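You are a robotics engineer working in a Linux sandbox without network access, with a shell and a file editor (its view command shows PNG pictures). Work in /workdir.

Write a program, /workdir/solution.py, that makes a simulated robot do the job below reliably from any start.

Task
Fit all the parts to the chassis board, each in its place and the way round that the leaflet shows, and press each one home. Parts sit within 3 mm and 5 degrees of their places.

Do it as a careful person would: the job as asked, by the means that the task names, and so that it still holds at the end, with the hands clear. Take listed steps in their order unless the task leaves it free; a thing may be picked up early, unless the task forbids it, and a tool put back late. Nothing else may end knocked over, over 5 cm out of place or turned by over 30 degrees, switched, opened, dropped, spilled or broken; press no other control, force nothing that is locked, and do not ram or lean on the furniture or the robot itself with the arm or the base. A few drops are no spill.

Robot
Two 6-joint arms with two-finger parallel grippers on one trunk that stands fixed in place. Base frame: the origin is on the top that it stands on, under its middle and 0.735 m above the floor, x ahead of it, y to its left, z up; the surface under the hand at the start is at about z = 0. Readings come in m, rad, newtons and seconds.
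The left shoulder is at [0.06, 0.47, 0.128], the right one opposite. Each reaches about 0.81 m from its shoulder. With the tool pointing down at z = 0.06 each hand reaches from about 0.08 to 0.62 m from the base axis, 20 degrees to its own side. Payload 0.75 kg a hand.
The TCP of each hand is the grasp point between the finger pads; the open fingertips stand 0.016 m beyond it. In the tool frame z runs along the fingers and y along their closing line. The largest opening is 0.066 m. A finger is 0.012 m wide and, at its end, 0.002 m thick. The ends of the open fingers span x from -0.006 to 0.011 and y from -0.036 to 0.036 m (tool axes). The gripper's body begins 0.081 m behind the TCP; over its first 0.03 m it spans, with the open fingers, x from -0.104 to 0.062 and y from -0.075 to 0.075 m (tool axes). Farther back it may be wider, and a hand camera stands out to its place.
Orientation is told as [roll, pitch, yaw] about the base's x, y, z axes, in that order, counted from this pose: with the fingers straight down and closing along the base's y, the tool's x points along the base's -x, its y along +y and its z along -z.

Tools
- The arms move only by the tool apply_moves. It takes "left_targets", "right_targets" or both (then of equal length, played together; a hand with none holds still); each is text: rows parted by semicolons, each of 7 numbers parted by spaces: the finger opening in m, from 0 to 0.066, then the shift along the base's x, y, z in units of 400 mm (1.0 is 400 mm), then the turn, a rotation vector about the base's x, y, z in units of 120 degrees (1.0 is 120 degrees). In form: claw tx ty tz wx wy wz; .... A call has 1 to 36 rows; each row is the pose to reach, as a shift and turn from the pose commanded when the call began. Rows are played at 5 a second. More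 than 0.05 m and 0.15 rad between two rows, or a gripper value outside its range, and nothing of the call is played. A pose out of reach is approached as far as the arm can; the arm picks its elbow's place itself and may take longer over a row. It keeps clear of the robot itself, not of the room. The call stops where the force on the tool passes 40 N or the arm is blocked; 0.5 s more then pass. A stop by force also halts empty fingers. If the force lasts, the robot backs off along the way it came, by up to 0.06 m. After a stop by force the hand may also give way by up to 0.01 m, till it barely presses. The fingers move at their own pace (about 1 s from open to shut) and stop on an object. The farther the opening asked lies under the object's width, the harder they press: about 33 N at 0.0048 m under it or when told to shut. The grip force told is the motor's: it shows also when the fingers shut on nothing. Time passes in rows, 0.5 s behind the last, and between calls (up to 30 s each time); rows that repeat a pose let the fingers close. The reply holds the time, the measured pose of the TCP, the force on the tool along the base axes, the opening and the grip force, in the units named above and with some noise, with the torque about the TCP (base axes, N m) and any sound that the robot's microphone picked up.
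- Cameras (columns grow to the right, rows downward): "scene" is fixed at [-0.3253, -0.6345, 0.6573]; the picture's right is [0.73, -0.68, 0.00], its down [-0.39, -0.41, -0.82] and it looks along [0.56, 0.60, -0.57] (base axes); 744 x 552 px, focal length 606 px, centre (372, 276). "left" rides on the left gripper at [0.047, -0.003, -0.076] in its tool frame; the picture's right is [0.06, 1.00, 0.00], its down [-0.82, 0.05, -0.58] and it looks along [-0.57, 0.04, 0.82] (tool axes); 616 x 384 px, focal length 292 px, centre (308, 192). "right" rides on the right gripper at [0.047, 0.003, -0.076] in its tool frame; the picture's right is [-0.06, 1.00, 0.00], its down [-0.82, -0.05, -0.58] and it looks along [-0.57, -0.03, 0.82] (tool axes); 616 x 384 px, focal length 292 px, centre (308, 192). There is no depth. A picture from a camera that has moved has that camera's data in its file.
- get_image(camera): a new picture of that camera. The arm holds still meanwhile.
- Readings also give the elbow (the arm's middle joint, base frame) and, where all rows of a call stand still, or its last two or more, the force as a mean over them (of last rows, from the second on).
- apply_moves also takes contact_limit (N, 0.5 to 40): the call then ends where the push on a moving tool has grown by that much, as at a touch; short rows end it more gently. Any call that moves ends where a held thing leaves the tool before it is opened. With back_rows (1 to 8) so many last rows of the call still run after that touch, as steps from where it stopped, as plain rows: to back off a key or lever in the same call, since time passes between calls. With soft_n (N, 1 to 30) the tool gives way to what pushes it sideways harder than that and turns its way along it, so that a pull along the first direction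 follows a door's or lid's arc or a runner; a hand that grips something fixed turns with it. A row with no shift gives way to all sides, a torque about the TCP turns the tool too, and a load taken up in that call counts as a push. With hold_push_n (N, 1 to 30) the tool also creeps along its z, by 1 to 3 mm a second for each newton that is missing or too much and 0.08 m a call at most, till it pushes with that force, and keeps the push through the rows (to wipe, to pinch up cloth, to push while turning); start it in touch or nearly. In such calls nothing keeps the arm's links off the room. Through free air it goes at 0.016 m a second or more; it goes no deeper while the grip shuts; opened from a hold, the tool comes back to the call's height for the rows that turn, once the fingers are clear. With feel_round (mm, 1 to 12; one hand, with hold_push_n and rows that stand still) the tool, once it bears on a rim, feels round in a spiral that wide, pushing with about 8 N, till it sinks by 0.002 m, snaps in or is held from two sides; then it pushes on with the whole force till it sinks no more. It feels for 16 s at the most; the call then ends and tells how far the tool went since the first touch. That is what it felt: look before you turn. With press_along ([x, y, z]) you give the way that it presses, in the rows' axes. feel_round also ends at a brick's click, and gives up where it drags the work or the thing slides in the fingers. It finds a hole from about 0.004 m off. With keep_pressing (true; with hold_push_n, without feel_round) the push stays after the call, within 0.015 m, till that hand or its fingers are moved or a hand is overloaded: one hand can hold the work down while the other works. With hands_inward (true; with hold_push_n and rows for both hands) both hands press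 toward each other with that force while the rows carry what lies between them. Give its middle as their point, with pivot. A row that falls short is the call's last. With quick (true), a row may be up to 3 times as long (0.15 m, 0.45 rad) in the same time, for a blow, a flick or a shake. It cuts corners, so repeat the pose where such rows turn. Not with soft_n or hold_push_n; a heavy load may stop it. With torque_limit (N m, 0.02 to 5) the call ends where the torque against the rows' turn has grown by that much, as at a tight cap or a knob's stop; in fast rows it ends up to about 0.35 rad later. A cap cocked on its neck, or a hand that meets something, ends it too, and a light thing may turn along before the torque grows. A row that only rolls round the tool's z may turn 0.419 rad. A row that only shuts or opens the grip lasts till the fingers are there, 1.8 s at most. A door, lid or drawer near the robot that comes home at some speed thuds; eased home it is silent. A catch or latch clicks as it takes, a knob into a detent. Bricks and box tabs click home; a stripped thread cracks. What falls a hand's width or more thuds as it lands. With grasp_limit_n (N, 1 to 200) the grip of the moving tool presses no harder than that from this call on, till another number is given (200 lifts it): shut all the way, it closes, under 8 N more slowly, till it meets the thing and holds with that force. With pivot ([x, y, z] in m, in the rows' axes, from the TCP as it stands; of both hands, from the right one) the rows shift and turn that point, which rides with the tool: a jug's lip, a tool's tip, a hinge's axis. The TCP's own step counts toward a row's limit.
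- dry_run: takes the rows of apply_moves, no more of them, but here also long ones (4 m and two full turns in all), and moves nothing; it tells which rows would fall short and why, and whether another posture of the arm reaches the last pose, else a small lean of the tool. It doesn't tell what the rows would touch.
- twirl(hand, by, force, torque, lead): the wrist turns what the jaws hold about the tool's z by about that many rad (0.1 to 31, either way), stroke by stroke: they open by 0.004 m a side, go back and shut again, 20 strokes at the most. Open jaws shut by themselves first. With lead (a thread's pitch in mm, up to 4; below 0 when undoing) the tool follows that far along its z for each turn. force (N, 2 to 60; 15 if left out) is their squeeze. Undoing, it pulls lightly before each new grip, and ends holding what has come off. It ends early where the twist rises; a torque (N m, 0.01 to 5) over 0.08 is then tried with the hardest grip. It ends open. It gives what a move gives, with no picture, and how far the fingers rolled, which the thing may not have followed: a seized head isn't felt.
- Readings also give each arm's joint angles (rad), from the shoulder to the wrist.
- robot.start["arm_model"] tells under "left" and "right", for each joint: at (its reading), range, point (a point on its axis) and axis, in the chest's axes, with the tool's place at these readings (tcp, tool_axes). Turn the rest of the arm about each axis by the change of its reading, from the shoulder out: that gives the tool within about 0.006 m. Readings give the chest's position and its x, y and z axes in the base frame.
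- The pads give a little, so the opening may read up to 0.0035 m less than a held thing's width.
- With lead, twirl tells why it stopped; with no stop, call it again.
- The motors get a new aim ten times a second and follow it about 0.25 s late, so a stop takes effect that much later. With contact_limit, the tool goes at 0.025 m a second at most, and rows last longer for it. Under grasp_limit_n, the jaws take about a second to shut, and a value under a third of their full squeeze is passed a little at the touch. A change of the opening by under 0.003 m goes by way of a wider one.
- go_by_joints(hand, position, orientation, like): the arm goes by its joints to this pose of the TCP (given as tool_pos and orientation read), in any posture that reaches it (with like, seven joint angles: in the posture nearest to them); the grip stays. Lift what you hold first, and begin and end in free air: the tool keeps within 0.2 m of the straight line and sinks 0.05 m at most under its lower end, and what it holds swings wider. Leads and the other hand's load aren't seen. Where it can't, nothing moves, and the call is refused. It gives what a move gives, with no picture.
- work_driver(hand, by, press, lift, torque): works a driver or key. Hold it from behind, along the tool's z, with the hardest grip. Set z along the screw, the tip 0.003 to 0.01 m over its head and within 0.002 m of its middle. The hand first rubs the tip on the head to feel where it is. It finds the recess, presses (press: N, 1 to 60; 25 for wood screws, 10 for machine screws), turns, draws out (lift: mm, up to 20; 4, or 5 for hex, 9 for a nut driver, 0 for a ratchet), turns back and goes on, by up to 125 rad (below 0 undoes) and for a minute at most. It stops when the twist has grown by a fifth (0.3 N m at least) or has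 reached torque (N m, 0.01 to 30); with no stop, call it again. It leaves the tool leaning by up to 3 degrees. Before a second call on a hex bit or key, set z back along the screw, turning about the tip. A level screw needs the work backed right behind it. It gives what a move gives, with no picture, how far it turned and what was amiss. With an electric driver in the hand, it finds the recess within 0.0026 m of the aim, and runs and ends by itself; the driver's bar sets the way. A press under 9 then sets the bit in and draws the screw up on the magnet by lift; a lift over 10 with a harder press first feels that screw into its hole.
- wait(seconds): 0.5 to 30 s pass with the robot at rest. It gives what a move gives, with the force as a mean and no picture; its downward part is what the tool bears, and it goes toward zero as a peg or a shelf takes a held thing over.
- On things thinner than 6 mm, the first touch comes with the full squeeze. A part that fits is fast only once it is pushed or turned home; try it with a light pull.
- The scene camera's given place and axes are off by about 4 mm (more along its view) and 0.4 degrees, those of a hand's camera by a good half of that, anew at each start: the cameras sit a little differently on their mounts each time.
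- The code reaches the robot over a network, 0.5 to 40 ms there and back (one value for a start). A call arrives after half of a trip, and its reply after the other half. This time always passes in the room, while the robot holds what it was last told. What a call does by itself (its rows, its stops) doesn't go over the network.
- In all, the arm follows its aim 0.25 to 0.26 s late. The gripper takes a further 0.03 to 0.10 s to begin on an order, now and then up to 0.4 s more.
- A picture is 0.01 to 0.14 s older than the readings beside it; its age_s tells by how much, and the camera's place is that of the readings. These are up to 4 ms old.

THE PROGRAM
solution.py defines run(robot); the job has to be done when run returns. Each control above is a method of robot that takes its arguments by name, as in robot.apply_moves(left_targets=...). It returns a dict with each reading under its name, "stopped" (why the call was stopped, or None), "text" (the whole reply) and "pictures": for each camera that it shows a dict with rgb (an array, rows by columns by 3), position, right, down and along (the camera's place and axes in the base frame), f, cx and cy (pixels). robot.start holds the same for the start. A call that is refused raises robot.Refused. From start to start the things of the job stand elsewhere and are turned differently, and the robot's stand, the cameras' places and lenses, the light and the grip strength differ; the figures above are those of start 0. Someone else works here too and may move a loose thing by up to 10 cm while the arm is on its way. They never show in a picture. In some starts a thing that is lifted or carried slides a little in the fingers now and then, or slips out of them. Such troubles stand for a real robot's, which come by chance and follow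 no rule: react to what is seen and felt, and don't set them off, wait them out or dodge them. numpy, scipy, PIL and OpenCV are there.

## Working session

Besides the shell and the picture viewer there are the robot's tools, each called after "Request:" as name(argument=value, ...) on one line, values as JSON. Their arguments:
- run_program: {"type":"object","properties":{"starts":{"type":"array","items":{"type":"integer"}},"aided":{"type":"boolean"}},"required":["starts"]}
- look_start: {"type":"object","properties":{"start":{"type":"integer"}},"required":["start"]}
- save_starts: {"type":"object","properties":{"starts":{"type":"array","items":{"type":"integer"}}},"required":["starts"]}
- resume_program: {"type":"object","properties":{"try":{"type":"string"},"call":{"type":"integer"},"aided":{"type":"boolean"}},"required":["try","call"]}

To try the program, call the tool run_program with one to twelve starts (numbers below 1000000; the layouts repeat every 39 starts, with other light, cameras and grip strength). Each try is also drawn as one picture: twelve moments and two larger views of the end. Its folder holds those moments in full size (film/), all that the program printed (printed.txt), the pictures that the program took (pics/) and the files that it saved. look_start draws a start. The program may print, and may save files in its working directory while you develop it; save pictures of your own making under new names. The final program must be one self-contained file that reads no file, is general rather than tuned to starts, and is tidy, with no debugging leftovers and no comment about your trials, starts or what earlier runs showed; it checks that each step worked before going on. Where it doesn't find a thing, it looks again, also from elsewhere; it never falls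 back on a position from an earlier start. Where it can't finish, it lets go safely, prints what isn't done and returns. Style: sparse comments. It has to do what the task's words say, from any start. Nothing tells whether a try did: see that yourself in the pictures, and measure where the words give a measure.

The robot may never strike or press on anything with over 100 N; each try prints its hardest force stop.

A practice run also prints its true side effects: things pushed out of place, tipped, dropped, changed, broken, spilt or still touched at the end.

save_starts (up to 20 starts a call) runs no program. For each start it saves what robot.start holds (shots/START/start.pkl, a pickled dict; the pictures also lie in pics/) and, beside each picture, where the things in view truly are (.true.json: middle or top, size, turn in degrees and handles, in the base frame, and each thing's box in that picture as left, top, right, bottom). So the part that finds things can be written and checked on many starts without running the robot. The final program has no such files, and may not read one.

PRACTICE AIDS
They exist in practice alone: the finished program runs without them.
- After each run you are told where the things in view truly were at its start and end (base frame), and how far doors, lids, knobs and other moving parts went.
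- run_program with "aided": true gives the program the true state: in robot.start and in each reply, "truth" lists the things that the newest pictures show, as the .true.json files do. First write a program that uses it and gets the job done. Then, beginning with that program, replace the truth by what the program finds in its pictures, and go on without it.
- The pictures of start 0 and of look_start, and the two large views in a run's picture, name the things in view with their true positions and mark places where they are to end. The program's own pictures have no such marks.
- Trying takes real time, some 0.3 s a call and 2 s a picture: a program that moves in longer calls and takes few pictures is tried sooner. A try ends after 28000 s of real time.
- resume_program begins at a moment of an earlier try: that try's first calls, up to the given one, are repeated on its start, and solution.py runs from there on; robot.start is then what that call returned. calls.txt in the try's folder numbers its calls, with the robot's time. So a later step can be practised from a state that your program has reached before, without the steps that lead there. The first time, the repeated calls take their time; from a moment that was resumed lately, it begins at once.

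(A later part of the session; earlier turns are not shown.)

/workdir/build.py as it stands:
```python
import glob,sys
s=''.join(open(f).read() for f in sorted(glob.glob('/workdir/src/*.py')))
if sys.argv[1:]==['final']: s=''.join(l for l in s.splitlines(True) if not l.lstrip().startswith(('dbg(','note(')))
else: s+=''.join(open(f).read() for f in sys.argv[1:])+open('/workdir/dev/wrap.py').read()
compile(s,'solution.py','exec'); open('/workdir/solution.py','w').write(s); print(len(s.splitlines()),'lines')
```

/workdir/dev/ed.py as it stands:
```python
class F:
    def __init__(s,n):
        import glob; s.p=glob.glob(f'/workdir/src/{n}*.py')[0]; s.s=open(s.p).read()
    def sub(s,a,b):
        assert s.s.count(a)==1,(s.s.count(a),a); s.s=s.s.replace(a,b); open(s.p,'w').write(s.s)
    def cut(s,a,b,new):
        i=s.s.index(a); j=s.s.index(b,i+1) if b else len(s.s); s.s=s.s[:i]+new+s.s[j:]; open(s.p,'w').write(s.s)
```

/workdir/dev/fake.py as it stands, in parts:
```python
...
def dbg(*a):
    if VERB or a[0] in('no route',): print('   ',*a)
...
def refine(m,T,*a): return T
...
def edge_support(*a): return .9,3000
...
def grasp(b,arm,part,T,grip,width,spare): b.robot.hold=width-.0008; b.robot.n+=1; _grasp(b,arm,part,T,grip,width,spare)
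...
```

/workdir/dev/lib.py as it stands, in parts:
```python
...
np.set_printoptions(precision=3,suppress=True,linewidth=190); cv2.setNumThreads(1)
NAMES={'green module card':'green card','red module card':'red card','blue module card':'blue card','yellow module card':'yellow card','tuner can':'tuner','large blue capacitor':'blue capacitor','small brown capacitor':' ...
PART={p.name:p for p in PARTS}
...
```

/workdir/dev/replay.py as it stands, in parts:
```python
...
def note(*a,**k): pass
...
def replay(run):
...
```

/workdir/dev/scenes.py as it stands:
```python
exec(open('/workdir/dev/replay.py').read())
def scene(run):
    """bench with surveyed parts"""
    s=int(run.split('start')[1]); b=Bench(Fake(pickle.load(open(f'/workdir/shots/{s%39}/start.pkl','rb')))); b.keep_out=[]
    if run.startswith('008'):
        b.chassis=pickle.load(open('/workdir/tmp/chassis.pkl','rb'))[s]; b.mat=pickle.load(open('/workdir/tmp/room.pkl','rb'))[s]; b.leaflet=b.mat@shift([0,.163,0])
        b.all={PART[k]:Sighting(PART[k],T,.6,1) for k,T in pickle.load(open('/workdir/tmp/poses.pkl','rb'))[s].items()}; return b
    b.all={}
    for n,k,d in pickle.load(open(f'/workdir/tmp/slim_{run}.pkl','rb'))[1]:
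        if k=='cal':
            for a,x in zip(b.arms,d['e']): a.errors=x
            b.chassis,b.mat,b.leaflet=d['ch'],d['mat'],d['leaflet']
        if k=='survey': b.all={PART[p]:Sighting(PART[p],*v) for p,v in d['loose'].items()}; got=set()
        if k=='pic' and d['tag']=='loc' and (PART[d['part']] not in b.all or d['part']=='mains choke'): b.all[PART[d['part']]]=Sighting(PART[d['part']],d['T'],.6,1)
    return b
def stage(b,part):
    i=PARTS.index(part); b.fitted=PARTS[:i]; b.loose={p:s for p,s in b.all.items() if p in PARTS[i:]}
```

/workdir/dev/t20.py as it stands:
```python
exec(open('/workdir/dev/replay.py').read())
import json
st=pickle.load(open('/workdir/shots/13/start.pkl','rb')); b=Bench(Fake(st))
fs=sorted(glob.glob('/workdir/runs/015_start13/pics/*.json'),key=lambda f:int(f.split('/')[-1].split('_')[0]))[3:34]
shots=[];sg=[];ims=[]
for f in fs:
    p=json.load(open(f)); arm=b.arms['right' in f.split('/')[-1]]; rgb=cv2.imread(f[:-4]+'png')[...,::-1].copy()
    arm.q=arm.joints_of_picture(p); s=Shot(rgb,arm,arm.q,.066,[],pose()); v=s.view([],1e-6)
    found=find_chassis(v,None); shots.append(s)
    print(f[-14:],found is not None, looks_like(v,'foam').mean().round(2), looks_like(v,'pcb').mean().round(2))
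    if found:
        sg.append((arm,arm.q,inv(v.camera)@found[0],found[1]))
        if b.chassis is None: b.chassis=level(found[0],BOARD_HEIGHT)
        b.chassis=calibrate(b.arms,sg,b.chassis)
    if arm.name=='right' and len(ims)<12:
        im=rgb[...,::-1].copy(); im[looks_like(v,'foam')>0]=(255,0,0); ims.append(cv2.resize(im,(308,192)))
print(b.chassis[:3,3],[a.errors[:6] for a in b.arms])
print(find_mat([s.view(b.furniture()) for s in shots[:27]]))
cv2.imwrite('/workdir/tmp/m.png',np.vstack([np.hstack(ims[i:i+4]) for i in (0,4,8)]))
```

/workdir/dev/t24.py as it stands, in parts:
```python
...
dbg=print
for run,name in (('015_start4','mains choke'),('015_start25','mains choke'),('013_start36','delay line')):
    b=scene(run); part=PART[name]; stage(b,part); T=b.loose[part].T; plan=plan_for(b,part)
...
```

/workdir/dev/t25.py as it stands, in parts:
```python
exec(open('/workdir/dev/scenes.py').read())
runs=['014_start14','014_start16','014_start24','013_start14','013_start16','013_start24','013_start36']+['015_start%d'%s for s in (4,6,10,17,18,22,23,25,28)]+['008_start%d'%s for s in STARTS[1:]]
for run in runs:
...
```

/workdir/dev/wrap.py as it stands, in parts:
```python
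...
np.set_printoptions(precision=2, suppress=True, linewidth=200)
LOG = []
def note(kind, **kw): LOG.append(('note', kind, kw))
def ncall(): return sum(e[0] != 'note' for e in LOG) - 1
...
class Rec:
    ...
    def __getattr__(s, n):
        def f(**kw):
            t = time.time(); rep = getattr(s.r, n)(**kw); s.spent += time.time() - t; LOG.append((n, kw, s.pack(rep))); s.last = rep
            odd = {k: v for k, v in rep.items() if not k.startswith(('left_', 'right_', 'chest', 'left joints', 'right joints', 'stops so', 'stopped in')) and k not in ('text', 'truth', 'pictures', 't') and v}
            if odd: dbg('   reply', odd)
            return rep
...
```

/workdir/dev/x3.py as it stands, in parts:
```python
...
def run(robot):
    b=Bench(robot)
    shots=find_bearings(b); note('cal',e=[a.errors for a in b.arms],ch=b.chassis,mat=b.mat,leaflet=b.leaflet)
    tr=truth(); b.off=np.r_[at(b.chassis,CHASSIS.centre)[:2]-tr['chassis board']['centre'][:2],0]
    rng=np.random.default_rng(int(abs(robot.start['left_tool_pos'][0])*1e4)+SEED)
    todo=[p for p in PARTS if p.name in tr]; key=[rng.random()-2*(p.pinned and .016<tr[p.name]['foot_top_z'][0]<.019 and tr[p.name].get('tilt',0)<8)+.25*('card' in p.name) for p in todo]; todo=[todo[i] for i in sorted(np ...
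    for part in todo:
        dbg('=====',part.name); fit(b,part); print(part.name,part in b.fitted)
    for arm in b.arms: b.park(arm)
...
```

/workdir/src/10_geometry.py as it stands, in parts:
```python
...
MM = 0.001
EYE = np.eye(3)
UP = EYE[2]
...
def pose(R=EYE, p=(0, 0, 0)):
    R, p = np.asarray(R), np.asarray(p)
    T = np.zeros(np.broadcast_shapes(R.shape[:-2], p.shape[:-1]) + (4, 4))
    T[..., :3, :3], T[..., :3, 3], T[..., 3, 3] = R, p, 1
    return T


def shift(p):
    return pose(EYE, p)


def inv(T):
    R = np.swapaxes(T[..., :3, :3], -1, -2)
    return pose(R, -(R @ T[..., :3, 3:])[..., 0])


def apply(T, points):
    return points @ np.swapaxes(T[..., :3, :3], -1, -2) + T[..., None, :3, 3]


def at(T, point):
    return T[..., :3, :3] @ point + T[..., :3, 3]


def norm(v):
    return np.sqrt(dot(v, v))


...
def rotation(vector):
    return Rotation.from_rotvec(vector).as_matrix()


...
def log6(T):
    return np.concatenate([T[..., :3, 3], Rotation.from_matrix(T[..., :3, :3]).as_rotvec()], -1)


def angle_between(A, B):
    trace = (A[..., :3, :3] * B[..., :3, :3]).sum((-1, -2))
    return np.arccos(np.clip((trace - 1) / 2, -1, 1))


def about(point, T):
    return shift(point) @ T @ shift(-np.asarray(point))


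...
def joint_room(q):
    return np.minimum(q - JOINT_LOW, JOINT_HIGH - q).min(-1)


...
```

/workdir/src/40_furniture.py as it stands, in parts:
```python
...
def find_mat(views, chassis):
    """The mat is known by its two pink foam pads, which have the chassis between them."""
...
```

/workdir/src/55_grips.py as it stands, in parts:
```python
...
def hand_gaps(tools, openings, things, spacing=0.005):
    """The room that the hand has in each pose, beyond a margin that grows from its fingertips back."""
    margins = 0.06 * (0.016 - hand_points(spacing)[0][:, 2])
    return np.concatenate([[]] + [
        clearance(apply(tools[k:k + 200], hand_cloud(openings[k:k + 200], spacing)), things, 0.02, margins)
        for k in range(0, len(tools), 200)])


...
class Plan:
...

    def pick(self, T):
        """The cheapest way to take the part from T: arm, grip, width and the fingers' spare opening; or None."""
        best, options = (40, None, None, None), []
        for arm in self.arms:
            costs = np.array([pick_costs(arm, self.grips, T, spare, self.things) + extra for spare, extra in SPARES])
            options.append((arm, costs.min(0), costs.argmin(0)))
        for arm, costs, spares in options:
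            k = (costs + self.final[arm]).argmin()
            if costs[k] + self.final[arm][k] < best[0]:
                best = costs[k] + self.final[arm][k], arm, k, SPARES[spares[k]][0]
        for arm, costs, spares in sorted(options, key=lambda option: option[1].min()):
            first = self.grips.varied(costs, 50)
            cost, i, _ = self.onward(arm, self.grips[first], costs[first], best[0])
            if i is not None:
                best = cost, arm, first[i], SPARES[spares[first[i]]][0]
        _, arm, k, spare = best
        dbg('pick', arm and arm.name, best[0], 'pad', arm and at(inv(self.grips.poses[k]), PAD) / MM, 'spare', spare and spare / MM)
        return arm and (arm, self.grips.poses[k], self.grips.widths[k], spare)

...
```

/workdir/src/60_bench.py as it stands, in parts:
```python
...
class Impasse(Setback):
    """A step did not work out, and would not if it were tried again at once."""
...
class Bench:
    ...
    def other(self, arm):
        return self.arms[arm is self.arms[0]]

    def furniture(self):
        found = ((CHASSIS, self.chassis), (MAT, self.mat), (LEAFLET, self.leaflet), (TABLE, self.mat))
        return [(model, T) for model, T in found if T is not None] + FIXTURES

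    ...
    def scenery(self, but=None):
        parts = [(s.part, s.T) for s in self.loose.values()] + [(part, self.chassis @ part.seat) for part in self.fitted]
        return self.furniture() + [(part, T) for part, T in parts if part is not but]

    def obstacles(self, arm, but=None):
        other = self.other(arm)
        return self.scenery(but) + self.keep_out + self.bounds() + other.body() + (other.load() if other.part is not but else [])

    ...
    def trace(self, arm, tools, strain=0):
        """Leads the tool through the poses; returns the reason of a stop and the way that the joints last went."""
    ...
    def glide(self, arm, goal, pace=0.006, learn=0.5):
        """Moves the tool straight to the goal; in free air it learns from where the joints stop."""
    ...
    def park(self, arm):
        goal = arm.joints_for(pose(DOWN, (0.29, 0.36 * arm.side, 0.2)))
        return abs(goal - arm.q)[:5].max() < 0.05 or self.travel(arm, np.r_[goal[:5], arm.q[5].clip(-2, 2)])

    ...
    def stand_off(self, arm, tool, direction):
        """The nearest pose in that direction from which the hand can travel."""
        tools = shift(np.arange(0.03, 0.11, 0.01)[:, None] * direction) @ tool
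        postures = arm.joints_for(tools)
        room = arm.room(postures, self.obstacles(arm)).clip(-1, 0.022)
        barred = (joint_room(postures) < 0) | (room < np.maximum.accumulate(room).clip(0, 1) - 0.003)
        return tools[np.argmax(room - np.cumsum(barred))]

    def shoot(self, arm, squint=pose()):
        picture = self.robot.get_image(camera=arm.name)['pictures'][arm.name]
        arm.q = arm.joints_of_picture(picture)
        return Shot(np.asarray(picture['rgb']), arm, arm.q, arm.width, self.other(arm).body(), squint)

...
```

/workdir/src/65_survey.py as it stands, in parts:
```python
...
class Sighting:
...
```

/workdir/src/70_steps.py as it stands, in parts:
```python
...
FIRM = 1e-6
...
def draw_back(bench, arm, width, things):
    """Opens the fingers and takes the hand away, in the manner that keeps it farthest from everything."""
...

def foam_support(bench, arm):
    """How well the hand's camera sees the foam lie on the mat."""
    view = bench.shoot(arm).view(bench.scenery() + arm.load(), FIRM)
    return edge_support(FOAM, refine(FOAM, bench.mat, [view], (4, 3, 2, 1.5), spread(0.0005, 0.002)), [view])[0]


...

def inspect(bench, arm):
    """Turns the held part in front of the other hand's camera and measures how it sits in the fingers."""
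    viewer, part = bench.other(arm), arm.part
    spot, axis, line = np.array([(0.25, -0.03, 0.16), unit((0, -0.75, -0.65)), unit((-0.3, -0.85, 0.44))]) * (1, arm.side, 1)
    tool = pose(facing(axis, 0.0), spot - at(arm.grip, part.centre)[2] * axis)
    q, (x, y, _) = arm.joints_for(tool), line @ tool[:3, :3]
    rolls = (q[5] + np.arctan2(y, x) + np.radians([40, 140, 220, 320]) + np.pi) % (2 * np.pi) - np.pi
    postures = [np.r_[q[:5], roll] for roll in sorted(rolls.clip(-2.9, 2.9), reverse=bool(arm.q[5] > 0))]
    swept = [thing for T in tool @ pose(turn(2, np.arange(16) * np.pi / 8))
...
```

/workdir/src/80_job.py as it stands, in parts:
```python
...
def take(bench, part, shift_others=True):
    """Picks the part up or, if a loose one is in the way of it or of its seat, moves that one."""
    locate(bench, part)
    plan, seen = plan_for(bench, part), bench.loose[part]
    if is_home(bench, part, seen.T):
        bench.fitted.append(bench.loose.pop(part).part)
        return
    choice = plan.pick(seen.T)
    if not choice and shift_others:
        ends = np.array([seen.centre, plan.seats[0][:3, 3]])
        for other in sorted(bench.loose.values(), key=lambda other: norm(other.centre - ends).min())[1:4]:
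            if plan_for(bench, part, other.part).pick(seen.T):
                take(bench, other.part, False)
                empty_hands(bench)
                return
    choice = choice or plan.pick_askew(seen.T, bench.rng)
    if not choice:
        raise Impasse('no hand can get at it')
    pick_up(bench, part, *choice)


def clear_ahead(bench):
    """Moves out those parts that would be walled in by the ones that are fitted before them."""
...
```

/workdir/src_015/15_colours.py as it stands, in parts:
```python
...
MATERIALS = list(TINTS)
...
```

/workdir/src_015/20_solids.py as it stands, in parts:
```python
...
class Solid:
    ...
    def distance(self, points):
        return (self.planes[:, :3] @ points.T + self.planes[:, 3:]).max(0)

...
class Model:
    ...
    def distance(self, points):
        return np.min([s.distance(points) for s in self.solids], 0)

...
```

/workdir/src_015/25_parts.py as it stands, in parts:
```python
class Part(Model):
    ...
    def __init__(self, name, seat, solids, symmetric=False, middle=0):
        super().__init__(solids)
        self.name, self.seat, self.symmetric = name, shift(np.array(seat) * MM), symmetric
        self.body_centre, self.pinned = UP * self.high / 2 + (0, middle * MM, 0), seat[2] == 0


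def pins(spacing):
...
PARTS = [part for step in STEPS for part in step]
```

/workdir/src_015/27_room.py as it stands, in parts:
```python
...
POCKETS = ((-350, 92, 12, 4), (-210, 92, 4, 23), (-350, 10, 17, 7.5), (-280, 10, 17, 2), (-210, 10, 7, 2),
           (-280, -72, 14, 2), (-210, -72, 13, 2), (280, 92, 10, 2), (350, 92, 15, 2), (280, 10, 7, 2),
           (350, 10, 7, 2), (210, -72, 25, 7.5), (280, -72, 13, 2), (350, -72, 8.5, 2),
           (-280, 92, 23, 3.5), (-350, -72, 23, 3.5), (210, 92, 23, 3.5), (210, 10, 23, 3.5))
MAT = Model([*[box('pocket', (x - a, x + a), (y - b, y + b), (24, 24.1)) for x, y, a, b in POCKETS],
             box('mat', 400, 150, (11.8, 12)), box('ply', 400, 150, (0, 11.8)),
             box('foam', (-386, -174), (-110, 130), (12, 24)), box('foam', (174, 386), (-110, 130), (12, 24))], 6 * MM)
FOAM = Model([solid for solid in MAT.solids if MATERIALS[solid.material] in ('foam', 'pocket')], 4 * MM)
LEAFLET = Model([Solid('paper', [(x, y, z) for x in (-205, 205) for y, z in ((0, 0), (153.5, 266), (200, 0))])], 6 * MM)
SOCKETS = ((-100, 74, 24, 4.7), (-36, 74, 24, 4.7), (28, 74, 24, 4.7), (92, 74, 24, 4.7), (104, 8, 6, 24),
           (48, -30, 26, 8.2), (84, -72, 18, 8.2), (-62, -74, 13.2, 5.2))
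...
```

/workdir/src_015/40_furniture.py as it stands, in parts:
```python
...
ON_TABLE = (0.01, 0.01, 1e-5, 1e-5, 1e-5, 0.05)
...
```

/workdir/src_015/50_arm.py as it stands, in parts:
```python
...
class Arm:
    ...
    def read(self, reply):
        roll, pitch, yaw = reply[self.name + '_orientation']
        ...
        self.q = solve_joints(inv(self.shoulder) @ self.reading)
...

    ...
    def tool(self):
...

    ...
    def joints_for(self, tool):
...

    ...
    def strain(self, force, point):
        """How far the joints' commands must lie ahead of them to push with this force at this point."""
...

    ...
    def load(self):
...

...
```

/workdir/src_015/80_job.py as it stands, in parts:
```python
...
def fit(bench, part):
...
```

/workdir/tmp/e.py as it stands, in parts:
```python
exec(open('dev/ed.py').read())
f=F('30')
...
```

```bash
cd /workdir && cat > /tmp/e3.py <<'E'
exec(open('dev/ed.py').read())
f=F('70')
f.cut('def foam_support','def inspect','''def stands_on_foam(bench, part, T):
    return part.pinned and abs(T[2, 2]) > 0.9 and FOAM.distance(apply(inv(bench.mat) @ T, part.corners)).min() < 0.002


def pricks_foam(bench, part, T):
    """Whether the part stands on the foam with a pin outside the foam's pockets."""
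    tips = apply(inv(bench.mat) @ T, part.pin_tips)[:, None, :2] / MM
    beside = (abs(tips - np.array(POCKETS)[:, :2]) - np.array(POCKETS)[:, 2:]).max(2).min(1)
    return stands_on_foam(bench, part, T) and beside.max() > 1.5


def foam_support(bench, arm):
    """How well the hand's camera sees the foam lie on the mat."""
    view = bench.shoot(arm).view(bench.scenery() + arm.load(), FIRM)
    pad = min(FOAM_PADS, key=lambda pad: norm(at(bench.mat, pad.centre) - arm.tool[:3, 3]))
    fits = [refine(pad, bench.mat, [view], (12, 8, 5, 3, 2, 1.5)[k:], ON_TABLE) for k in (0, 2)]
    note('pic', tag='foam', part=arm.part.name, T=arm.tool @ arm.grip, cam=view.camera)
    dbg('foam fits', [(log6(inv(bench.mat) @ T) / MM, edge_support(pad, T, [view])) for T in fits])
    return max(edge_support(pad, T, [view])[0] for T in fits)


def tipping_way(bench, arm):
    """Tool poses that tip the held part over its lower edge, along the pockets and toward the foam's middle."""
    part, M = arm.part, inv(bench.mat) @ arm.tool @ arm.grip
    pad = min(FOAM_PADS, key=lambda pad: norm(pad.centre - M[:3, 3]))
    way = np.sign(pad.centre - M[:3, 3]) * EYE[0]
    body, tips = apply(M, part.corners[part.corners[:, 2] > -MM]), apply(M, part.pin_tips)
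    edge = body[np.argmax(body @ (way - 3 * UP))]
    angles = np.linspace(0, min(0.85, np.arctan2(0.006, ((edge - tips) @ way).min()) + 0.1), 18)
    tools = bench.mat @ about(edge, pose(rotation(np.outer(angles, np.cross(UP, way))))) @ M @ inv(arm.grip)
    free = hand_gaps(tools, np.full(len(tools), arm.width), bench.obstacles(arm)) > -MM
    dbg('tipping', angles[-1], free * 1, (joint_room(arm.joints_for(tools)) > -0.03) * 1, 'closing', (inv(bench.mat) @ arm.tool)[:3, 1])
    return list(tools[np.cumprod(free & (joint_room(arm.joints_for(tools)) > -0.03)) > 0])


def draw_pins(bench, arm, lever):
    """Lifts the part a little, after levering its pins out if need be; tells whether the foam stayed down."""
    way, before = [arm.tool] * 3 + (tipping_way(bench, arm) if lever else []), foam_support(bench, arm)
    if lever:
        bench.trace(arm, way + way[-1:] * 3, arm.strain(-7 * UP, arm.grip[:3, 3]))
        dbg('levered', arm.width / MM, np.degrees(angle_between(arm.tool, way[0])), arm.force, foam_support(bench, arm))
    bench.glide(arm, shift(0.016 * UP) @ way[-1], 0.002, 0)
    after = foam_support(bench, arm)
    dbg('foam', before, after)
    if after > 0.6 * before:
        return True
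    bench.glide(arm, way[-1], 0.002, 0)
    bench.trace(arm, way[::-1])
    return False


def pick_up(bench, part, arm, grip, width, spare):
    bench.park(bench.other(arm))
    seen = bench.loose[part]
    grasp(bench, arm, part, seen.T, grip, width, spare)
    bench.sureness[part] = bench.loose.pop(part).lead
    if stands_on_foam(bench, part, seen.T):
        if not any(draw_pins(bench, arm, lever) for lever in (pricks_foam(bench, part, seen.T) and seen.T[2, 2] > 0, True)):
            bench.loose[part] = seen
            bench.failed_grips[part].append(grip)
            draw_back(bench, arm, arm.width + MM, [])
            raise Impasse('it sticks in the foam')
    bench.glide(arm, bench.stand_off(arm, arm.tool, UP), 0.005)


''')
F('27').sub("FOAM = Model([solid for solid in MAT.solids if MATERIALS[solid.material] in ('foam', 'pocket')], 4 * MM)\n",
"FOAM = Model([solid for solid in MAT.solids if MATERIALS[solid.material] in ('foam', 'pocket')], 4 * MM)\nFOAM_PADS = [Model([solid for solid in FOAM.solids if side * solid.corners[0, 0] > 0], 4 * MM) for side in (-1, 1)]\n")
F('25').sub("seat[2] == 0\n","seat[2] == 0\n        self.pin_tips = self.corners[self.corners[:, 2] < -3 * MM]\n")
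f=F('55')
f.sub("def pick(self, T):","def pick(self, T, across=(0, 0, 0)):")
f.sub('''        best, options = (40, None, None, None), []
''','''        best, options = (40, None, None, None), []
        slant = 10 * (self.grips.poses[:, 1, :3] @ T[:3, :3].T @ across) ** 2
''')
f.sub("options.append((arm, costs.min(0), costs.argmin(0)))","options.append((arm, costs.min(0) + slant, costs.argmin(0)))")
F('80').sub("    choice = plan.pick(seen.T)\n","    choice = plan.pick(seen.T, across=bench.mat[:3, 1] * pricks_foam(bench, part, seen.T))\n")
E
python3 /tmp/e3.py
cat > dev/mk5.py <<'E'
# writes dev/x5.py: single parts with a stored calibration
exec(open('/workdir/dev/scenes.py').read())
D={}
for runs,names in ((('014_start14',),['blue capacitor']),(('014_start24','013_start24'),['brown capacitor']),(('014_start16','013_start16'),['delay line']),(('015_start25',),['mains choke']),(('013_start36',),['delay line'])):
    b=scene(runs[0]); s=int(runs[0].split('start')[1])
    for r in runs[1:]:
        for n in names: b.all[PART[n]]=scene(r).all[PART[n]]
    key=tuple(np.round(b.robot.start['left_tool_pos'],4).tolist())
    D[key]=dict(s=s,e=[a.errors.tolist() for a in b.arms],ch=b.chassis.tolist(),mat=b.mat.tolist(),leaflet=b.leaflet.tolist(),names=names,loose={p.name:x.T.tolist() for p,x in b.all.items() if x.share>.5})
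open('/workdir/dev/x5.py','w').write('\nCASES='+repr(D)+'''
TIME_ALLOWED=330
def assemble(b):
    c=CASES[min(CASES,key=lambda k:norm(np.array(k)-b.robot.start['left_tool_pos']))]; dbg('case',c['s']); P={p.name:p for p in PARTS}
    for a,e in zip(b.arms,c['e']): a.errors=np.array(e)
    b.chassis,b.mat,b.leaflet=(np.array(c[k]) for k in ('ch','mat','leaflet')); b.keep_out=[]
    b.loose={P[n]:Sighting(P[n],np.array(T),.6,1) for n,T in c['loose'].items()}
    for n in c['names']: fit(b,P[n])
''')
E
python3 dev/mk5.py; cat dev/fake.py
```

```text
# kinematic dry run of the state machine with vision stubbed: fake.py START [names]
exec(open('/workdir/dev/replay.py').read())
ALL=pickle.load(open('/workdir/tmp/poses.pkl','rb')); ROOM=pickle.load(open('/workdir/tmp/room.pkl','rb')); CH=pickle.load(open('/workdir/tmp/chassis.pkl','rb'))
VERB=os.environ.get('V')
def dbg(*a):
    if VERB or a[0] in('no route',): print('   ',*a)
class Robot:
    Refused=KeyError
    def __init__(s,n):
        s.start=pickle.load(open(f'/workdir/shots/{n}/start.pkl','rb')); s.b=Bench(s); s.t=0; s.pics=0
        s.cmd={a.name:a.reading for a in s.b.arms}; s.w={a.name:.066 for a in s.b.arms}; s.q={a.name:a.q for a in s.b.arms}; s.hold=0
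    def step(s,a):
        c=solve_joints(inv(a.shoulder)@s.cmd[a.name]); c=c+SOFTNESS*gravity_torque(c); s.q[a.name]=np.clip(s.q[a.name],c-FRICTION,c+FRICTION)
    def reply(s):
        r={'stopped':None,'t':s.t}
        for a in s.b.arms:
            T=a.shoulder@chain(s.q[a.name])[2]; n=a.name
            r.update({n+'_tool_pos':T[:3,3],n+'_orientation':Rotation.from_matrix(T[:3,:3]@DOWN).as_euler('xyz'),n+'_joint angles':[0]*7,n+'_width':s.w[n],n+'_ft_force':[0,0,0]})
            if a.part and norm((T@a.grip-s.b.chassis@a.part.seat)[:2,3])<.01 and (T@a.grip-s.b.chassis@a.part.seat)[2,3]<-.002: r['heard']='snap'
        return r
    def apply_moves(s,**kw):
        for a in s.b.arms:
            if a.name+'_targets' in kw:
                C=s.cmd[a.name]; qs=[]
                for row in kw[a.name+'_targets'].split(';'):
                    v=np.array(row.split(),float); N=pose(rotation(v[4:]*np.radians(120))@C[:3,:3],C[:3,3]+v[1:4]*.4)
                    assert norm((N-s.cmd[a.name])[:3,3])<=.05 and angle_between(N,s.cmd[a.name])<=.15
                    s.cmd[a.name]=N; s.step(a); s.t+=.2; qs.append(s.q[a.name])
                    if v[0]>0: s.w[a.name]=v[0]
                    elif not a.part: s.w[a.name]=s.hold
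                if joint_room(np.array(qs)).min()<-.04: print('    joint limit',np.array(qs)[joint_room(np.array(qs)).argmin()])
        s.t+=.5; return {**s.reply(),**({'heard':'snap'} if 'feel_round' in kw else {})}
    def wait(s,seconds): return s.reply()
    def go_by_joints(s,hand,position,orientation,like):
        s.cmd[hand]=pose(Rotation.from_euler('xyz',orientation).as_matrix()@DOWN,position); return s.reply()
    def get_image(s,camera):
        a=s.b.arms[camera=='right']; C=a.shoulder@chain(s.q[camera])[2]@a.mount_reading; s.pics+=1
        return {'pictures':{camera:dict(rgb=np.zeros((384,616,3),np.uint8),right=C[:3,0],down=C[:3,1],along=C[:3,2],position=C[:3,3])}}
def draw(*a): pass
def refine(m,T,*a): return T
def fit_edges(m,T,v,*a): return T,None,np.zeros((len(v),3))
def evidence(*a): return np.array([5.,8.])
def edge_support(*a): return .9,3000
def recognise(part,v,c,d,hints,fav=0): return hints[0],.7,2
def locate(b,part): S=close_ups(b,b.loose[part].centre,part.radius); dbg('far',[norm(x.camera[:3,3]-b.loose[part].centre).round(3) for x in S]); assert len(S)==3
_grasp=grasp
def grasp(b,arm,part,T,grip,width,spare): b.robot.hold=width-.0008; b.robot.n+=1; _grasp(b,arm,part,T,grip,width,spare)
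if __name__=='__main__':
    s=int(sys.argv[1]); r=Robot(s); b=r.b; b.chassis=CH[s]; b.mat=ROOM[s]; b.leaflet=b.mat@shift([0,.163,0]); b.keep_out=[]
    b.loose={p:Sighting(p,ALL[s][p.name],.6,1) for p in PARTS if p.name in ALL[s]}; out=[]
    for p in list(b.loose):
        if sys.argv[2:] and not any(a in p.name for a in sys.argv[2:]): continue
        t,t0,r.n=time.time(),r.t,0; fit(b,p); out.append('%s%s g%d %.0fs/%.0f'%(p.name[:9],'' if p in b.fitted else ' FAIL',r.n,r.t-t0,time.time()-t))
    check_board(b); stand_back(b); print(s,len(b.fitted),'; '.join(out),'| sim',round(r.t),'pics',r.pics)
```

```bash
cd /workdir && python3 - <<'E'
s=open('dev/wrap.py').read()
s=s.replace("        def f(**kw):\n","        def f(**kw):\n            assert time.time() - T0 < TIME_ALLOWED * 1.7 + 120, 'real time is up'\n").replace("LOG = []\n","LOG = []; T0 = time.time()\n")
open('dev/wrap.py','w').write(s)
s=open('dev/fake.py').read()
s=s.replace("    for p in list(b.loose):\n","    if not sys.argv[2:]: t=time.time(); clear_ahead(b); print('ahead',time.time()-t,r.t)\n    for p in [p for p in PARTS if p in b.loose]:\n").replace("s.hold=0\n","s.hold=0; s.n=0\n").replace("('no route',)","('no route','askew','===== ahead')")
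open('dev/fake.py','w').write(s)
E
V=1 python3 dev/fake.py 14 "blue cap" 2>&1 | grep -v "settled\|slides\|foam fits" | cut -c1-200 | head -12; python3 dev/t20.py | tail -4; python3 build.py dev/x5.py; (for s in 0 35 21 15; do python3 dev/fake.py $s; done > tmp/fakeA.txt 2>&1 &) ; (for s in 20 29 5 8 14; do python3 dev/fake.py $s; done > tmp/fakeB.txt 2>&1 &)
```

```text
    ===== blue capacitor
    far [np.float64(0.155), np.float64(0.173), np.float64(0.204)]
    pick right 1.9068200525566135 pad [ 0.707  0.707 19.05 ] spare 14.0
    pre [0. 0. 0.] 0.0 share 0.625 8.0
    width 23.699974 for 24.499973
    tipping 0.7490026607129386 [1 1 1 1 1 1 1 1 1 1 1 1 1 1 1 1 0 0] [1 1 1 1 1 1 1 1 1 1 1 1 1 1 1 1 1 1] closing [-0.998  0.056 -0.001]
    levered 23.699974 38.422137818943604 [0 0 0] 0.9
    foam 0.9 0.9
    inspect right [0. 0. 0.] [0. 0. 0.] share 0.7 lead 2 squint [0. 0. 0.] rest [0. 0. 0.]
    held cost [0.452] seat [1.424] pad [ 0.693  0.709 19.049] up [ 0.  0. -1.] pass None
    hover slid 0.0 seat [ 0.  0.  0.  0.  0. -0.] 0.9 3000
    peck [ 0.001 -0.007  4.003] 0
/100_left.json False 0.24 0.0
/103_left.json True 0.21 0.06
/105_left.json False 0.0 0.0
[ 0.31  -0.076  0.039] [array([ 0.001,  0.001, -0.007, -0.017, -0.032, -0.005]), array([ 0.002, -0.003,  0.003, -0.02 , -0.018, -0.002])]
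2323 lines
Traceback (most recent call last):
  File "/workdir/dev/t20.py", line 18, in <module>
    print(find_mat([s.view(b.furniture()) for s in shots[:27]]))
          ~~~~~~~~^^^^^^^^^^^^^^^^^^^^^^^^^^^^^^^^^^^^^^^^^^^^^
TypeError: find_mat() missing 1 required positional argument: 'chassis'
```

```bash
cd /workdir && sed -i 's/shots\[:27\]\]))/shots[:27]],b.chassis))/' dev/t20.py; cat > dev/t26.py <<'E'
exec(open('/workdir/dev/replay.py').read())
for d in sorted(glob.glob('/workdir/runs/01[345]_*/log.pkl')):
    run=d.split('/')[-2]
    if os.path.getsize(d)>2.5e8: continue
    b,shots,notes,qs=replay(run); old=b.mat; b.mat=b.leaflet=None
    V=[s.view(b.furniture()) for n,s in shots.items() if n<=b.ncal]; T=find_mat(V,b.chassis)
    print(run,(log6(inv(old)@T)/MM)[[0,1,5]].round(1),'chassis off',norm((T-b.chassis)[:2,3]).round(3),np.round(edge_support(MAT,T,V),2),flush=True); del shots,V
E
(sleep 420; python3 dev/t20.py | tail -4; python3 dev/t26.py) > tmp/t26.txt 2>&1 &
```

```text
(no output)
```

Request:
run_program(starts=[14,24,16,25,36], aided=true)

```text
start 14: the program ran to its end; ended at 64 s after 32 calls; force stops 0; side effects: none; picture: runs/016_start14/film.png
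truly, at the start (base frame, m): chassis board middle [0.305, -0.07, 0.027], turned -90.0 degrees; green module card middle [0.412, 0.21, 0.043], turned -90.0 degrees; red module card middle [0.33, -0.28, 0.043], turned -90.0 degrees; blue module card middle [0.248, 0.28, 0.043], turned -90.0 degrees; yellow module card middle [0.412, -0.28, 0.043], turned -90.0 degrees; flyback transformer middle [0.184, 0.254, 0.042], turned 19.0 degrees; silver heat sink middle [0.304, -0.477, 0.018], turned -4.0 degrees; yellow transformer middle [0.511, -0.339, 0.017], turned -16.0 degrees; gold heat sink middle [0.295, 0.403, 0.009], turned 10.0 degrees; tuner can middle [0.461, 0.039, 0.034], turned -177.0 degrees; large blue capacitor middle [0.412, -0.405, 0.04], turned -49.0 degrees; small brown capacitor middle [0.35, 0.342, 0.011], turned -4.0 degrees; delay line middle [0.355, 0.38, 0.005], turned 155.0 degrees; mains choke middle [0.438, -0.186, 0.019], turned -68.0 degrees; fuse carrier middle [0.5, 0.233, 0.006], turned 101.0 degrees; blue relay middle [0.25, -0.273, 0.031], turned 45.0 degrees
truly, at the end (base frame, m): chassis board middle [0.305, -0.07, 0.027], turned -90.0 degrees; green module card middle [0.412, 0.21, 0.043], turned -90.0 degrees; red module card middle [0.336, -0.281, 0.043], turned -91.0 degrees; blue module card middle [0.248, 0.28, 0.043], turned -90.0 degrees; yellow module card middle [0.427, -0.283, 0.043], turned -91.0 degrees; flyback transformer middle [0.184, 0.254, 0.042], turned 19.0 degrees; silver heat sink middle [0.304, -0.48, 0.015], turned -1.0 degrees; yellow transformer middle [0.511, -0.339, 0.017], turned -16.0 degrees; gold heat sink middle [0.295, 0.403, 0.009], turned 10.0 degrees; tuner can middle [0.461, 0.039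, 0.034], turned -177.0 degrees; large blue capacitor middle [0.435, -0.388, 0.036], turned -46.0 degrees; small brown capacitor middle [0.35, 0.342, 0.011], turned -4.0 degrees; delay line middle [0.355, 0.38, 0.005], turned 155.0 degrees; mains choke middle [0.438, -0.186, 0.019], turned -68.0 degrees; fuse carrier middle [0.5, 0.233, 0.006], turned 101.0 degrees; blue relay middle [0.251, -0.266, 0.031], turned 41.0 degrees
blue capacitor: it sticks in the foam
Not fitted: green card, red card, blue card, yellow card, flyback transformer, silver heat sink, yellow transformer, gold heat sink, tuner, blue capacitor, brown capacitor, delay line, long chip, mains choke, fuse carrier, relay, thermistor, short chip
real 79 in calls 74, calls 32 pics 10 sim 64

start 24: the program ran to its end; ended at 100 s after 52 calls; force stops 0; side effects: none; picture: runs/016_start24/film.png
truly, at the start (base frame, m): chassis board middle [0.355, -0.02, 0.027], turned -90.0 degrees; green module card middle [0.462, 0.26, 0.043], turned -90.0 degrees; red module card middle [0.38, -0.23, 0.043], turned -90.0 degrees; blue module card middle [0.298, 0.33, 0.043], turned -90.0 degrees; yellow module card middle [0.462, -0.23, 0.043], turned -90.0 degrees; flyback transformer middle [0.248, 0.435, 0.017], turned 16.0 degrees; silver heat sink middle [0.526, -0.402, 0.017], turned 44.0 degrees; yellow transformer middle [0.244, -0.452, 0.014], turned 104.0 degrees; gold heat sink middle [0.323, 0.437, 0.009], turned 15.0 degrees; tuner can middle [0.213, 0.241, 0.017], turned 0.0 degrees; large blue capacitor middle [0.506, -0.471, 0.013], turned 58.0 degrees; small brown capacitor middle [0.384, 0.276, 0.034], turned 40.0 degrees; delay line middle [0.544, 0.264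, 0.009], turned -136.0 degrees; long chip middle [0.364, -0.466, 0.007], turned 75.0 degrees; mains choke middle [0.204, -0.324, 0.009], turned -62.0 degrees; fuse carrier middle [0.486, 0.404, 0.011], turned -5.0 degrees
truly, at the end (base frame, m): chassis board middle [0.355, -0.02, 0.027], turned -90.0 degrees; green module card middle [0.463, 0.268, 0.043], turned -90.0 degrees; red module card middle [0.38, -0.23, 0.043], turned -90.0 degrees; blue module card middle [0.297, 0.336, 0.043], turned -89.0 degrees; yellow module card middle [0.462, -0.23, 0.043], turned -90.0 degrees; flyback transformer middle [0.248, 0.435, 0.017], turned 16.0 degrees; silver heat sink middle [0.526, -0.402, 0.017], turned 44.0 degrees; yellow transformer middle [0.244, -0.452, 0.014], turned 104.0 degrees; gold heat sink middle [0.323, 0.437, 0.009], turned 15.0 degrees; tuner can middle [0.213, 0.241, 0.017], turned 0.0 degrees; large blue capacitor middle [0.506, -0.471, 0.013], turned 58.0 degrees; small brown capacitor middle [0.323, 0.038, 0.048], turned -90.0 degrees; delay line middle [0.544, 0.264, 0.009], turned -136.0 degrees; long chip middle [0.364, -0.466, 0.007], turned 75.0 degrees; mains choke middle [0.204, -0.324, 0.009], turned -62.0 degrees; fuse carrier middle [0.486, 0.404, 0.011], turned -5.0 degrees
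Not fitted: green card, red card, blue card, yellow card, flyback transformer, silver heat sink, yellow transformer, gold heat sink, tuner, blue capacitor, delay line, long chip, mains choke, fuse carrier, relay, thermistor, short chip
real 119 in calls 108, calls 52 pics 16 sim 100

start 16: the program ran to its end; ended at 85 s after 46 calls; force stops 0; side effects: none; picture: runs/016_start16/film.png
truly, at the start (base frame, m): chassis board middle [0.355, 0.03, 0.027], turned -90.0 degrees; green module card middle [0.462, 0.31, 0.043], turned -90.0 degrees; red module card middle [0.38, -0.18, 0.043], turned -90.0 degrees; blue module card middle [0.298, 0.38, 0.043], turned -90.0 degrees; yellow module card middle [0.462, -0.18, 0.043], turned -90.0 degrees; flyback transformer middle [0.57, 0.3, 0.021], turned 156.0 degrees; silver heat sink middle [0.22, -0.077, 0.02], turned 71.0 degrees; yellow transformer middle [0.472, -0.411, 0.019], turned -87.0 degrees; gold heat sink middle [0.245, 0.29, 0.022], turned -38.0 degrees; tuner can middle [0.491, 0.172, 0.036], turned 12.0 degrees; large blue capacitor middle [0.188, -0.359, 0.012], turned -90.0 degrees; small brown capacitor middle [0.231, 0.369, 0.021], turned 180.0 degrees; delay line middle [0.389, 0.415, 0.034], turned 50.0 degrees; long chip middle [0.204, -0.234, 0.008], turned -88.0 degrees; mains choke middle [0.478, -0.088, 0.022], turned 41.0 degrees; fuse carrier middle [0.337, 0.475, 0.011], turned 8.0 degrees
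truly, at the end (base frame, m): chassis board middle [0.355, 0.03, 0.027], turned -90.0 degrees; green module card middle [0.462, 0.307, 0.043], turned -91.0 degrees; red module card middle [0.38, -0.18, 0.043], turned -90.0 degrees; blue module card middle [0.299, 0.378, 0.043], turned -91.0 degrees; yellow module card middle [0.462, -0.18, 0.043], turned -90.0 degrees; flyback transformer middle [0.57, 0.3, 0.021], turned 156.0 degrees; silver heat sink middle [0.22, -0.077, 0.02], turned 71.0 degrees; yellow transformer middle [0.472, -0.411, 0.019], turned -87.0 degrees; gold heat sink middle [0.245, 0.289, 0.022], turned -41.0 degrees; tuner can middle [0.49, 0.17, 0.036], turned 16.0 degrees; small brown capacitor middle [0.231, 0.369, 0.021], turned 180.0 degrees; delay line middle [0.325, 0.04, 0.048], turned -90.0 degrees; long chip middle [0.204, -0.234, 0.008], turned -88.0 degrees; mains choke middle [0.477, -0.091, 0.021], turned 38.0 degrees; fuse carrier middle [0.337, 0.475, 0.011], turned 8.0 degrees; white thermistor middle [0.55, -0.239, 0.007], turned -94.0 degrees
Not fitted: green card, red card, blue card, yellow card, flyback transformer, silver heat sink, yellow transformer, gold heat sink, tuner, blue capacitor, brown capacitor, long chip, mains choke, fuse carrier, relay, thermistor, short chip
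real 103 in calls 98, calls 46 pics 13 sim 85

start 25: the program ran to its end; ended at 121 s after 64 calls; force stops 0; side effects: none; picture: runs/016_start25/film.png
truly, at the start (base frame, m): chassis board middle [0.376, 0.022, 0.027], turned 1.0 degrees; green module card middle [0.462, 0.26, 0.043], turned -90.0 degrees; red module card middle [0.38, -0.23, 0.043], turned -90.0 degrees; blue module card middle [0.298, 0.33, 0.043], turned -90.0 degrees; yellow module card middle [0.462, -0.23, 0.043], turned -90.0 degrees; flyback transformer middle [0.225, 0.314, 0.037], turned -155.0 degrees; silver heat sink middle [0.556, -0.309, 0.009], turned -52.0 degrees; yellow transformer middle [0.513, -0.446, 0.014], turned 25.0 degrees; gold heat sink middle [0.361, 0.135, 0.028], turned 1.0 degrees; tuner can middle [0.223, 0.18, 0.021], turned 180.0 degrees; large blue capacitor middle [0.306, -0.44, 0.012], turned -95.0 degrees; small brown capacitor middle [0.561, 0.322, 0.01], turned -78.0 degrees; delay line middle [0.321, 0.396, 0.017], turned -176.0 degrees; long chip middle [0.459, -0.132, 0.018], turned 68.0 degrees; mains choke middle [0.205, -0.41, 0.012], turned 58.0 degrees; fuse carrier middle [0.467, 0.422, 0.011], turned 81.0 degrees
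truly, at the end (base frame, m): chassis board middle [0.376, 0.022, 0.027], turned 1.0 degrees; green module card middle [0.462, 0.26, 0.043], turned -90.0 degrees; red module card middle [0.38, -0.23, 0.043], turned -90.0 degrees; blue module card middle [0.298, 0.33, 0.043], turned -90.0 degrees; yellow module card middle [0.462, -0.23, 0.043], turned -90.0 degrees; flyback transformer middle [0.225, 0.314, 0.037], turned -155.0 degrees; silver heat sink middle [0.556, -0.309, 0.009], turned -52.0 degrees; yellow transformer middle [0.513, -0.446, 0.014], turned 25.0 degrees; gold heat sink middle [0.361, 0.135, 0.028], turned 1.0 degrees; tuner can middle [0.223, 0.18, 0.021], turned 180.0 degrees; large blue capacitor middle [0.306, -0.44, 0.012], turned -95.0 degrees; small brown capacitor middle [0.561, 0.322, 0.01], turned -78.0 degrees; delay line middle [0.321, 0.396, 0.017], turned -176.0 degrees; long chip middle [0.459, -0.132, 0.018], turned 68.0 degrees; mains choke middle [0.274, -0.054, 0.046], turned 1.0 degrees; fuse carrier middle [0.467, 0.422, 0.011], turned 81.0 degrees
Not fitted: green card, red card, blue card, yellow card, flyback transformer, silver heat sink, yellow transformer, gold heat sink, tuner, blue capacitor, brown capacitor, delay line, long chip, fuse carrier, relay, thermistor, short chip
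real 140 in calls 133, calls 64 pics 16 sim 121

start 36: the program ran to its end; ended at 41 s after 16 calls; force stops 0; side effects: none; picture: runs/016_start36/film.png
truly, at the start (base frame, m): chassis board middle [0.305, 0.08, 0.027], turned -90.0 degrees; green module card middle [0.412, 0.36, 0.043], turned -90.0 degrees; red module card middle [0.33, -0.13, 0.043], turned -90.0 degrees; blue module card middle [0.248, 0.43, 0.043], turned -90.0 degrees; yellow module card middle [0.412, -0.13, 0.043], turned -90.0 degrees; flyback transformer middle [0.146, 0.318, 0.022], turned 77.0 degrees; silver heat sink middle [0.478, -0.216, 0.015], turned -90.0 degrees; yellow transformer middle [0.52, -0.291, 0.017], turned -25.0 degrees; gold heat sink middle [0.248, 0.29, 0.04], turned -90.0 degrees; tuner can middle [0.355, 0.514, 0.023], turned -156.0 degrees; large blue capacitor middle [0.33, -0.2, 0.039], turned -90.0 degrees; small brown capacitor middle [0.508, 0.396, 0.01], turned 135.0 degrees; delay line middle [0.187, 0.423, 0.016], turned -58.0 degrees; long chip middle [0.148, -0.267, 0.008], turned 93.0 degrees; mains choke middle [0.488, -0.27, 0.008], turned -159.0 degrees; fuse carrier middle [0.467, 0.331, 0.022], turned -11.0 degrees
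truly, at the end (base frame, m): chassis board middle [0.305, 0.08, 0.027], turned -90.0 degrees; green module card middle [0.412, 0.36, 0.043], turned -90.0 degrees; red module card middle [0.33, -0.13, 0.043], turned -90.0 degrees; blue module card middle [0.248, 0.43, 0.043], turned -90.0 degrees; yellow module card middle [0.412, -0.13, 0.043], turned -90.0 degrees; flyback transformer middle [0.146, 0.318, 0.022], turned 77.0 degrees; silver heat sink middle [0.478, -0.216, 0.015], turned -90.0 degrees; yellow transformer middle [0.52, -0.291, 0.017], turned -25.0 degrees; gold heat sink middle [0.248, 0.29, 0.04], turned -90.0 degrees; tuner can middle [0.355, 0.514, 0.023], turned -156.0 degrees; large blue capacitor middle [0.33, -0.2, 0.039], turned -90.0 degrees; small brown capacitor middle [0.508, 0.396, 0.01], turned 135.0 degrees; delay line middle [0.187, 0.423, 0.016], turned -58.0 degrees; long chip middle [0.148, -0.267, 0.008], turned 93.0 degrees; fuse carrier middle [0.467, 0.331, 0.022], turned -11.0 degrees; blue relay middle [0.239, -0.342, 0.01], turned -31.0 degrees
delay line: no hand can get at it
Not fitted: green card, red card, blue card, yellow card, flyback transformer, silver heat sink, yellow transformer, gold heat sink, tuner, blue capacitor, brown capacitor, delay line, long chip, mains choke, fuse carrier, relay, thermistor, short chip
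real 43 in calls 35, calls 16 pics 6 sim 41
```

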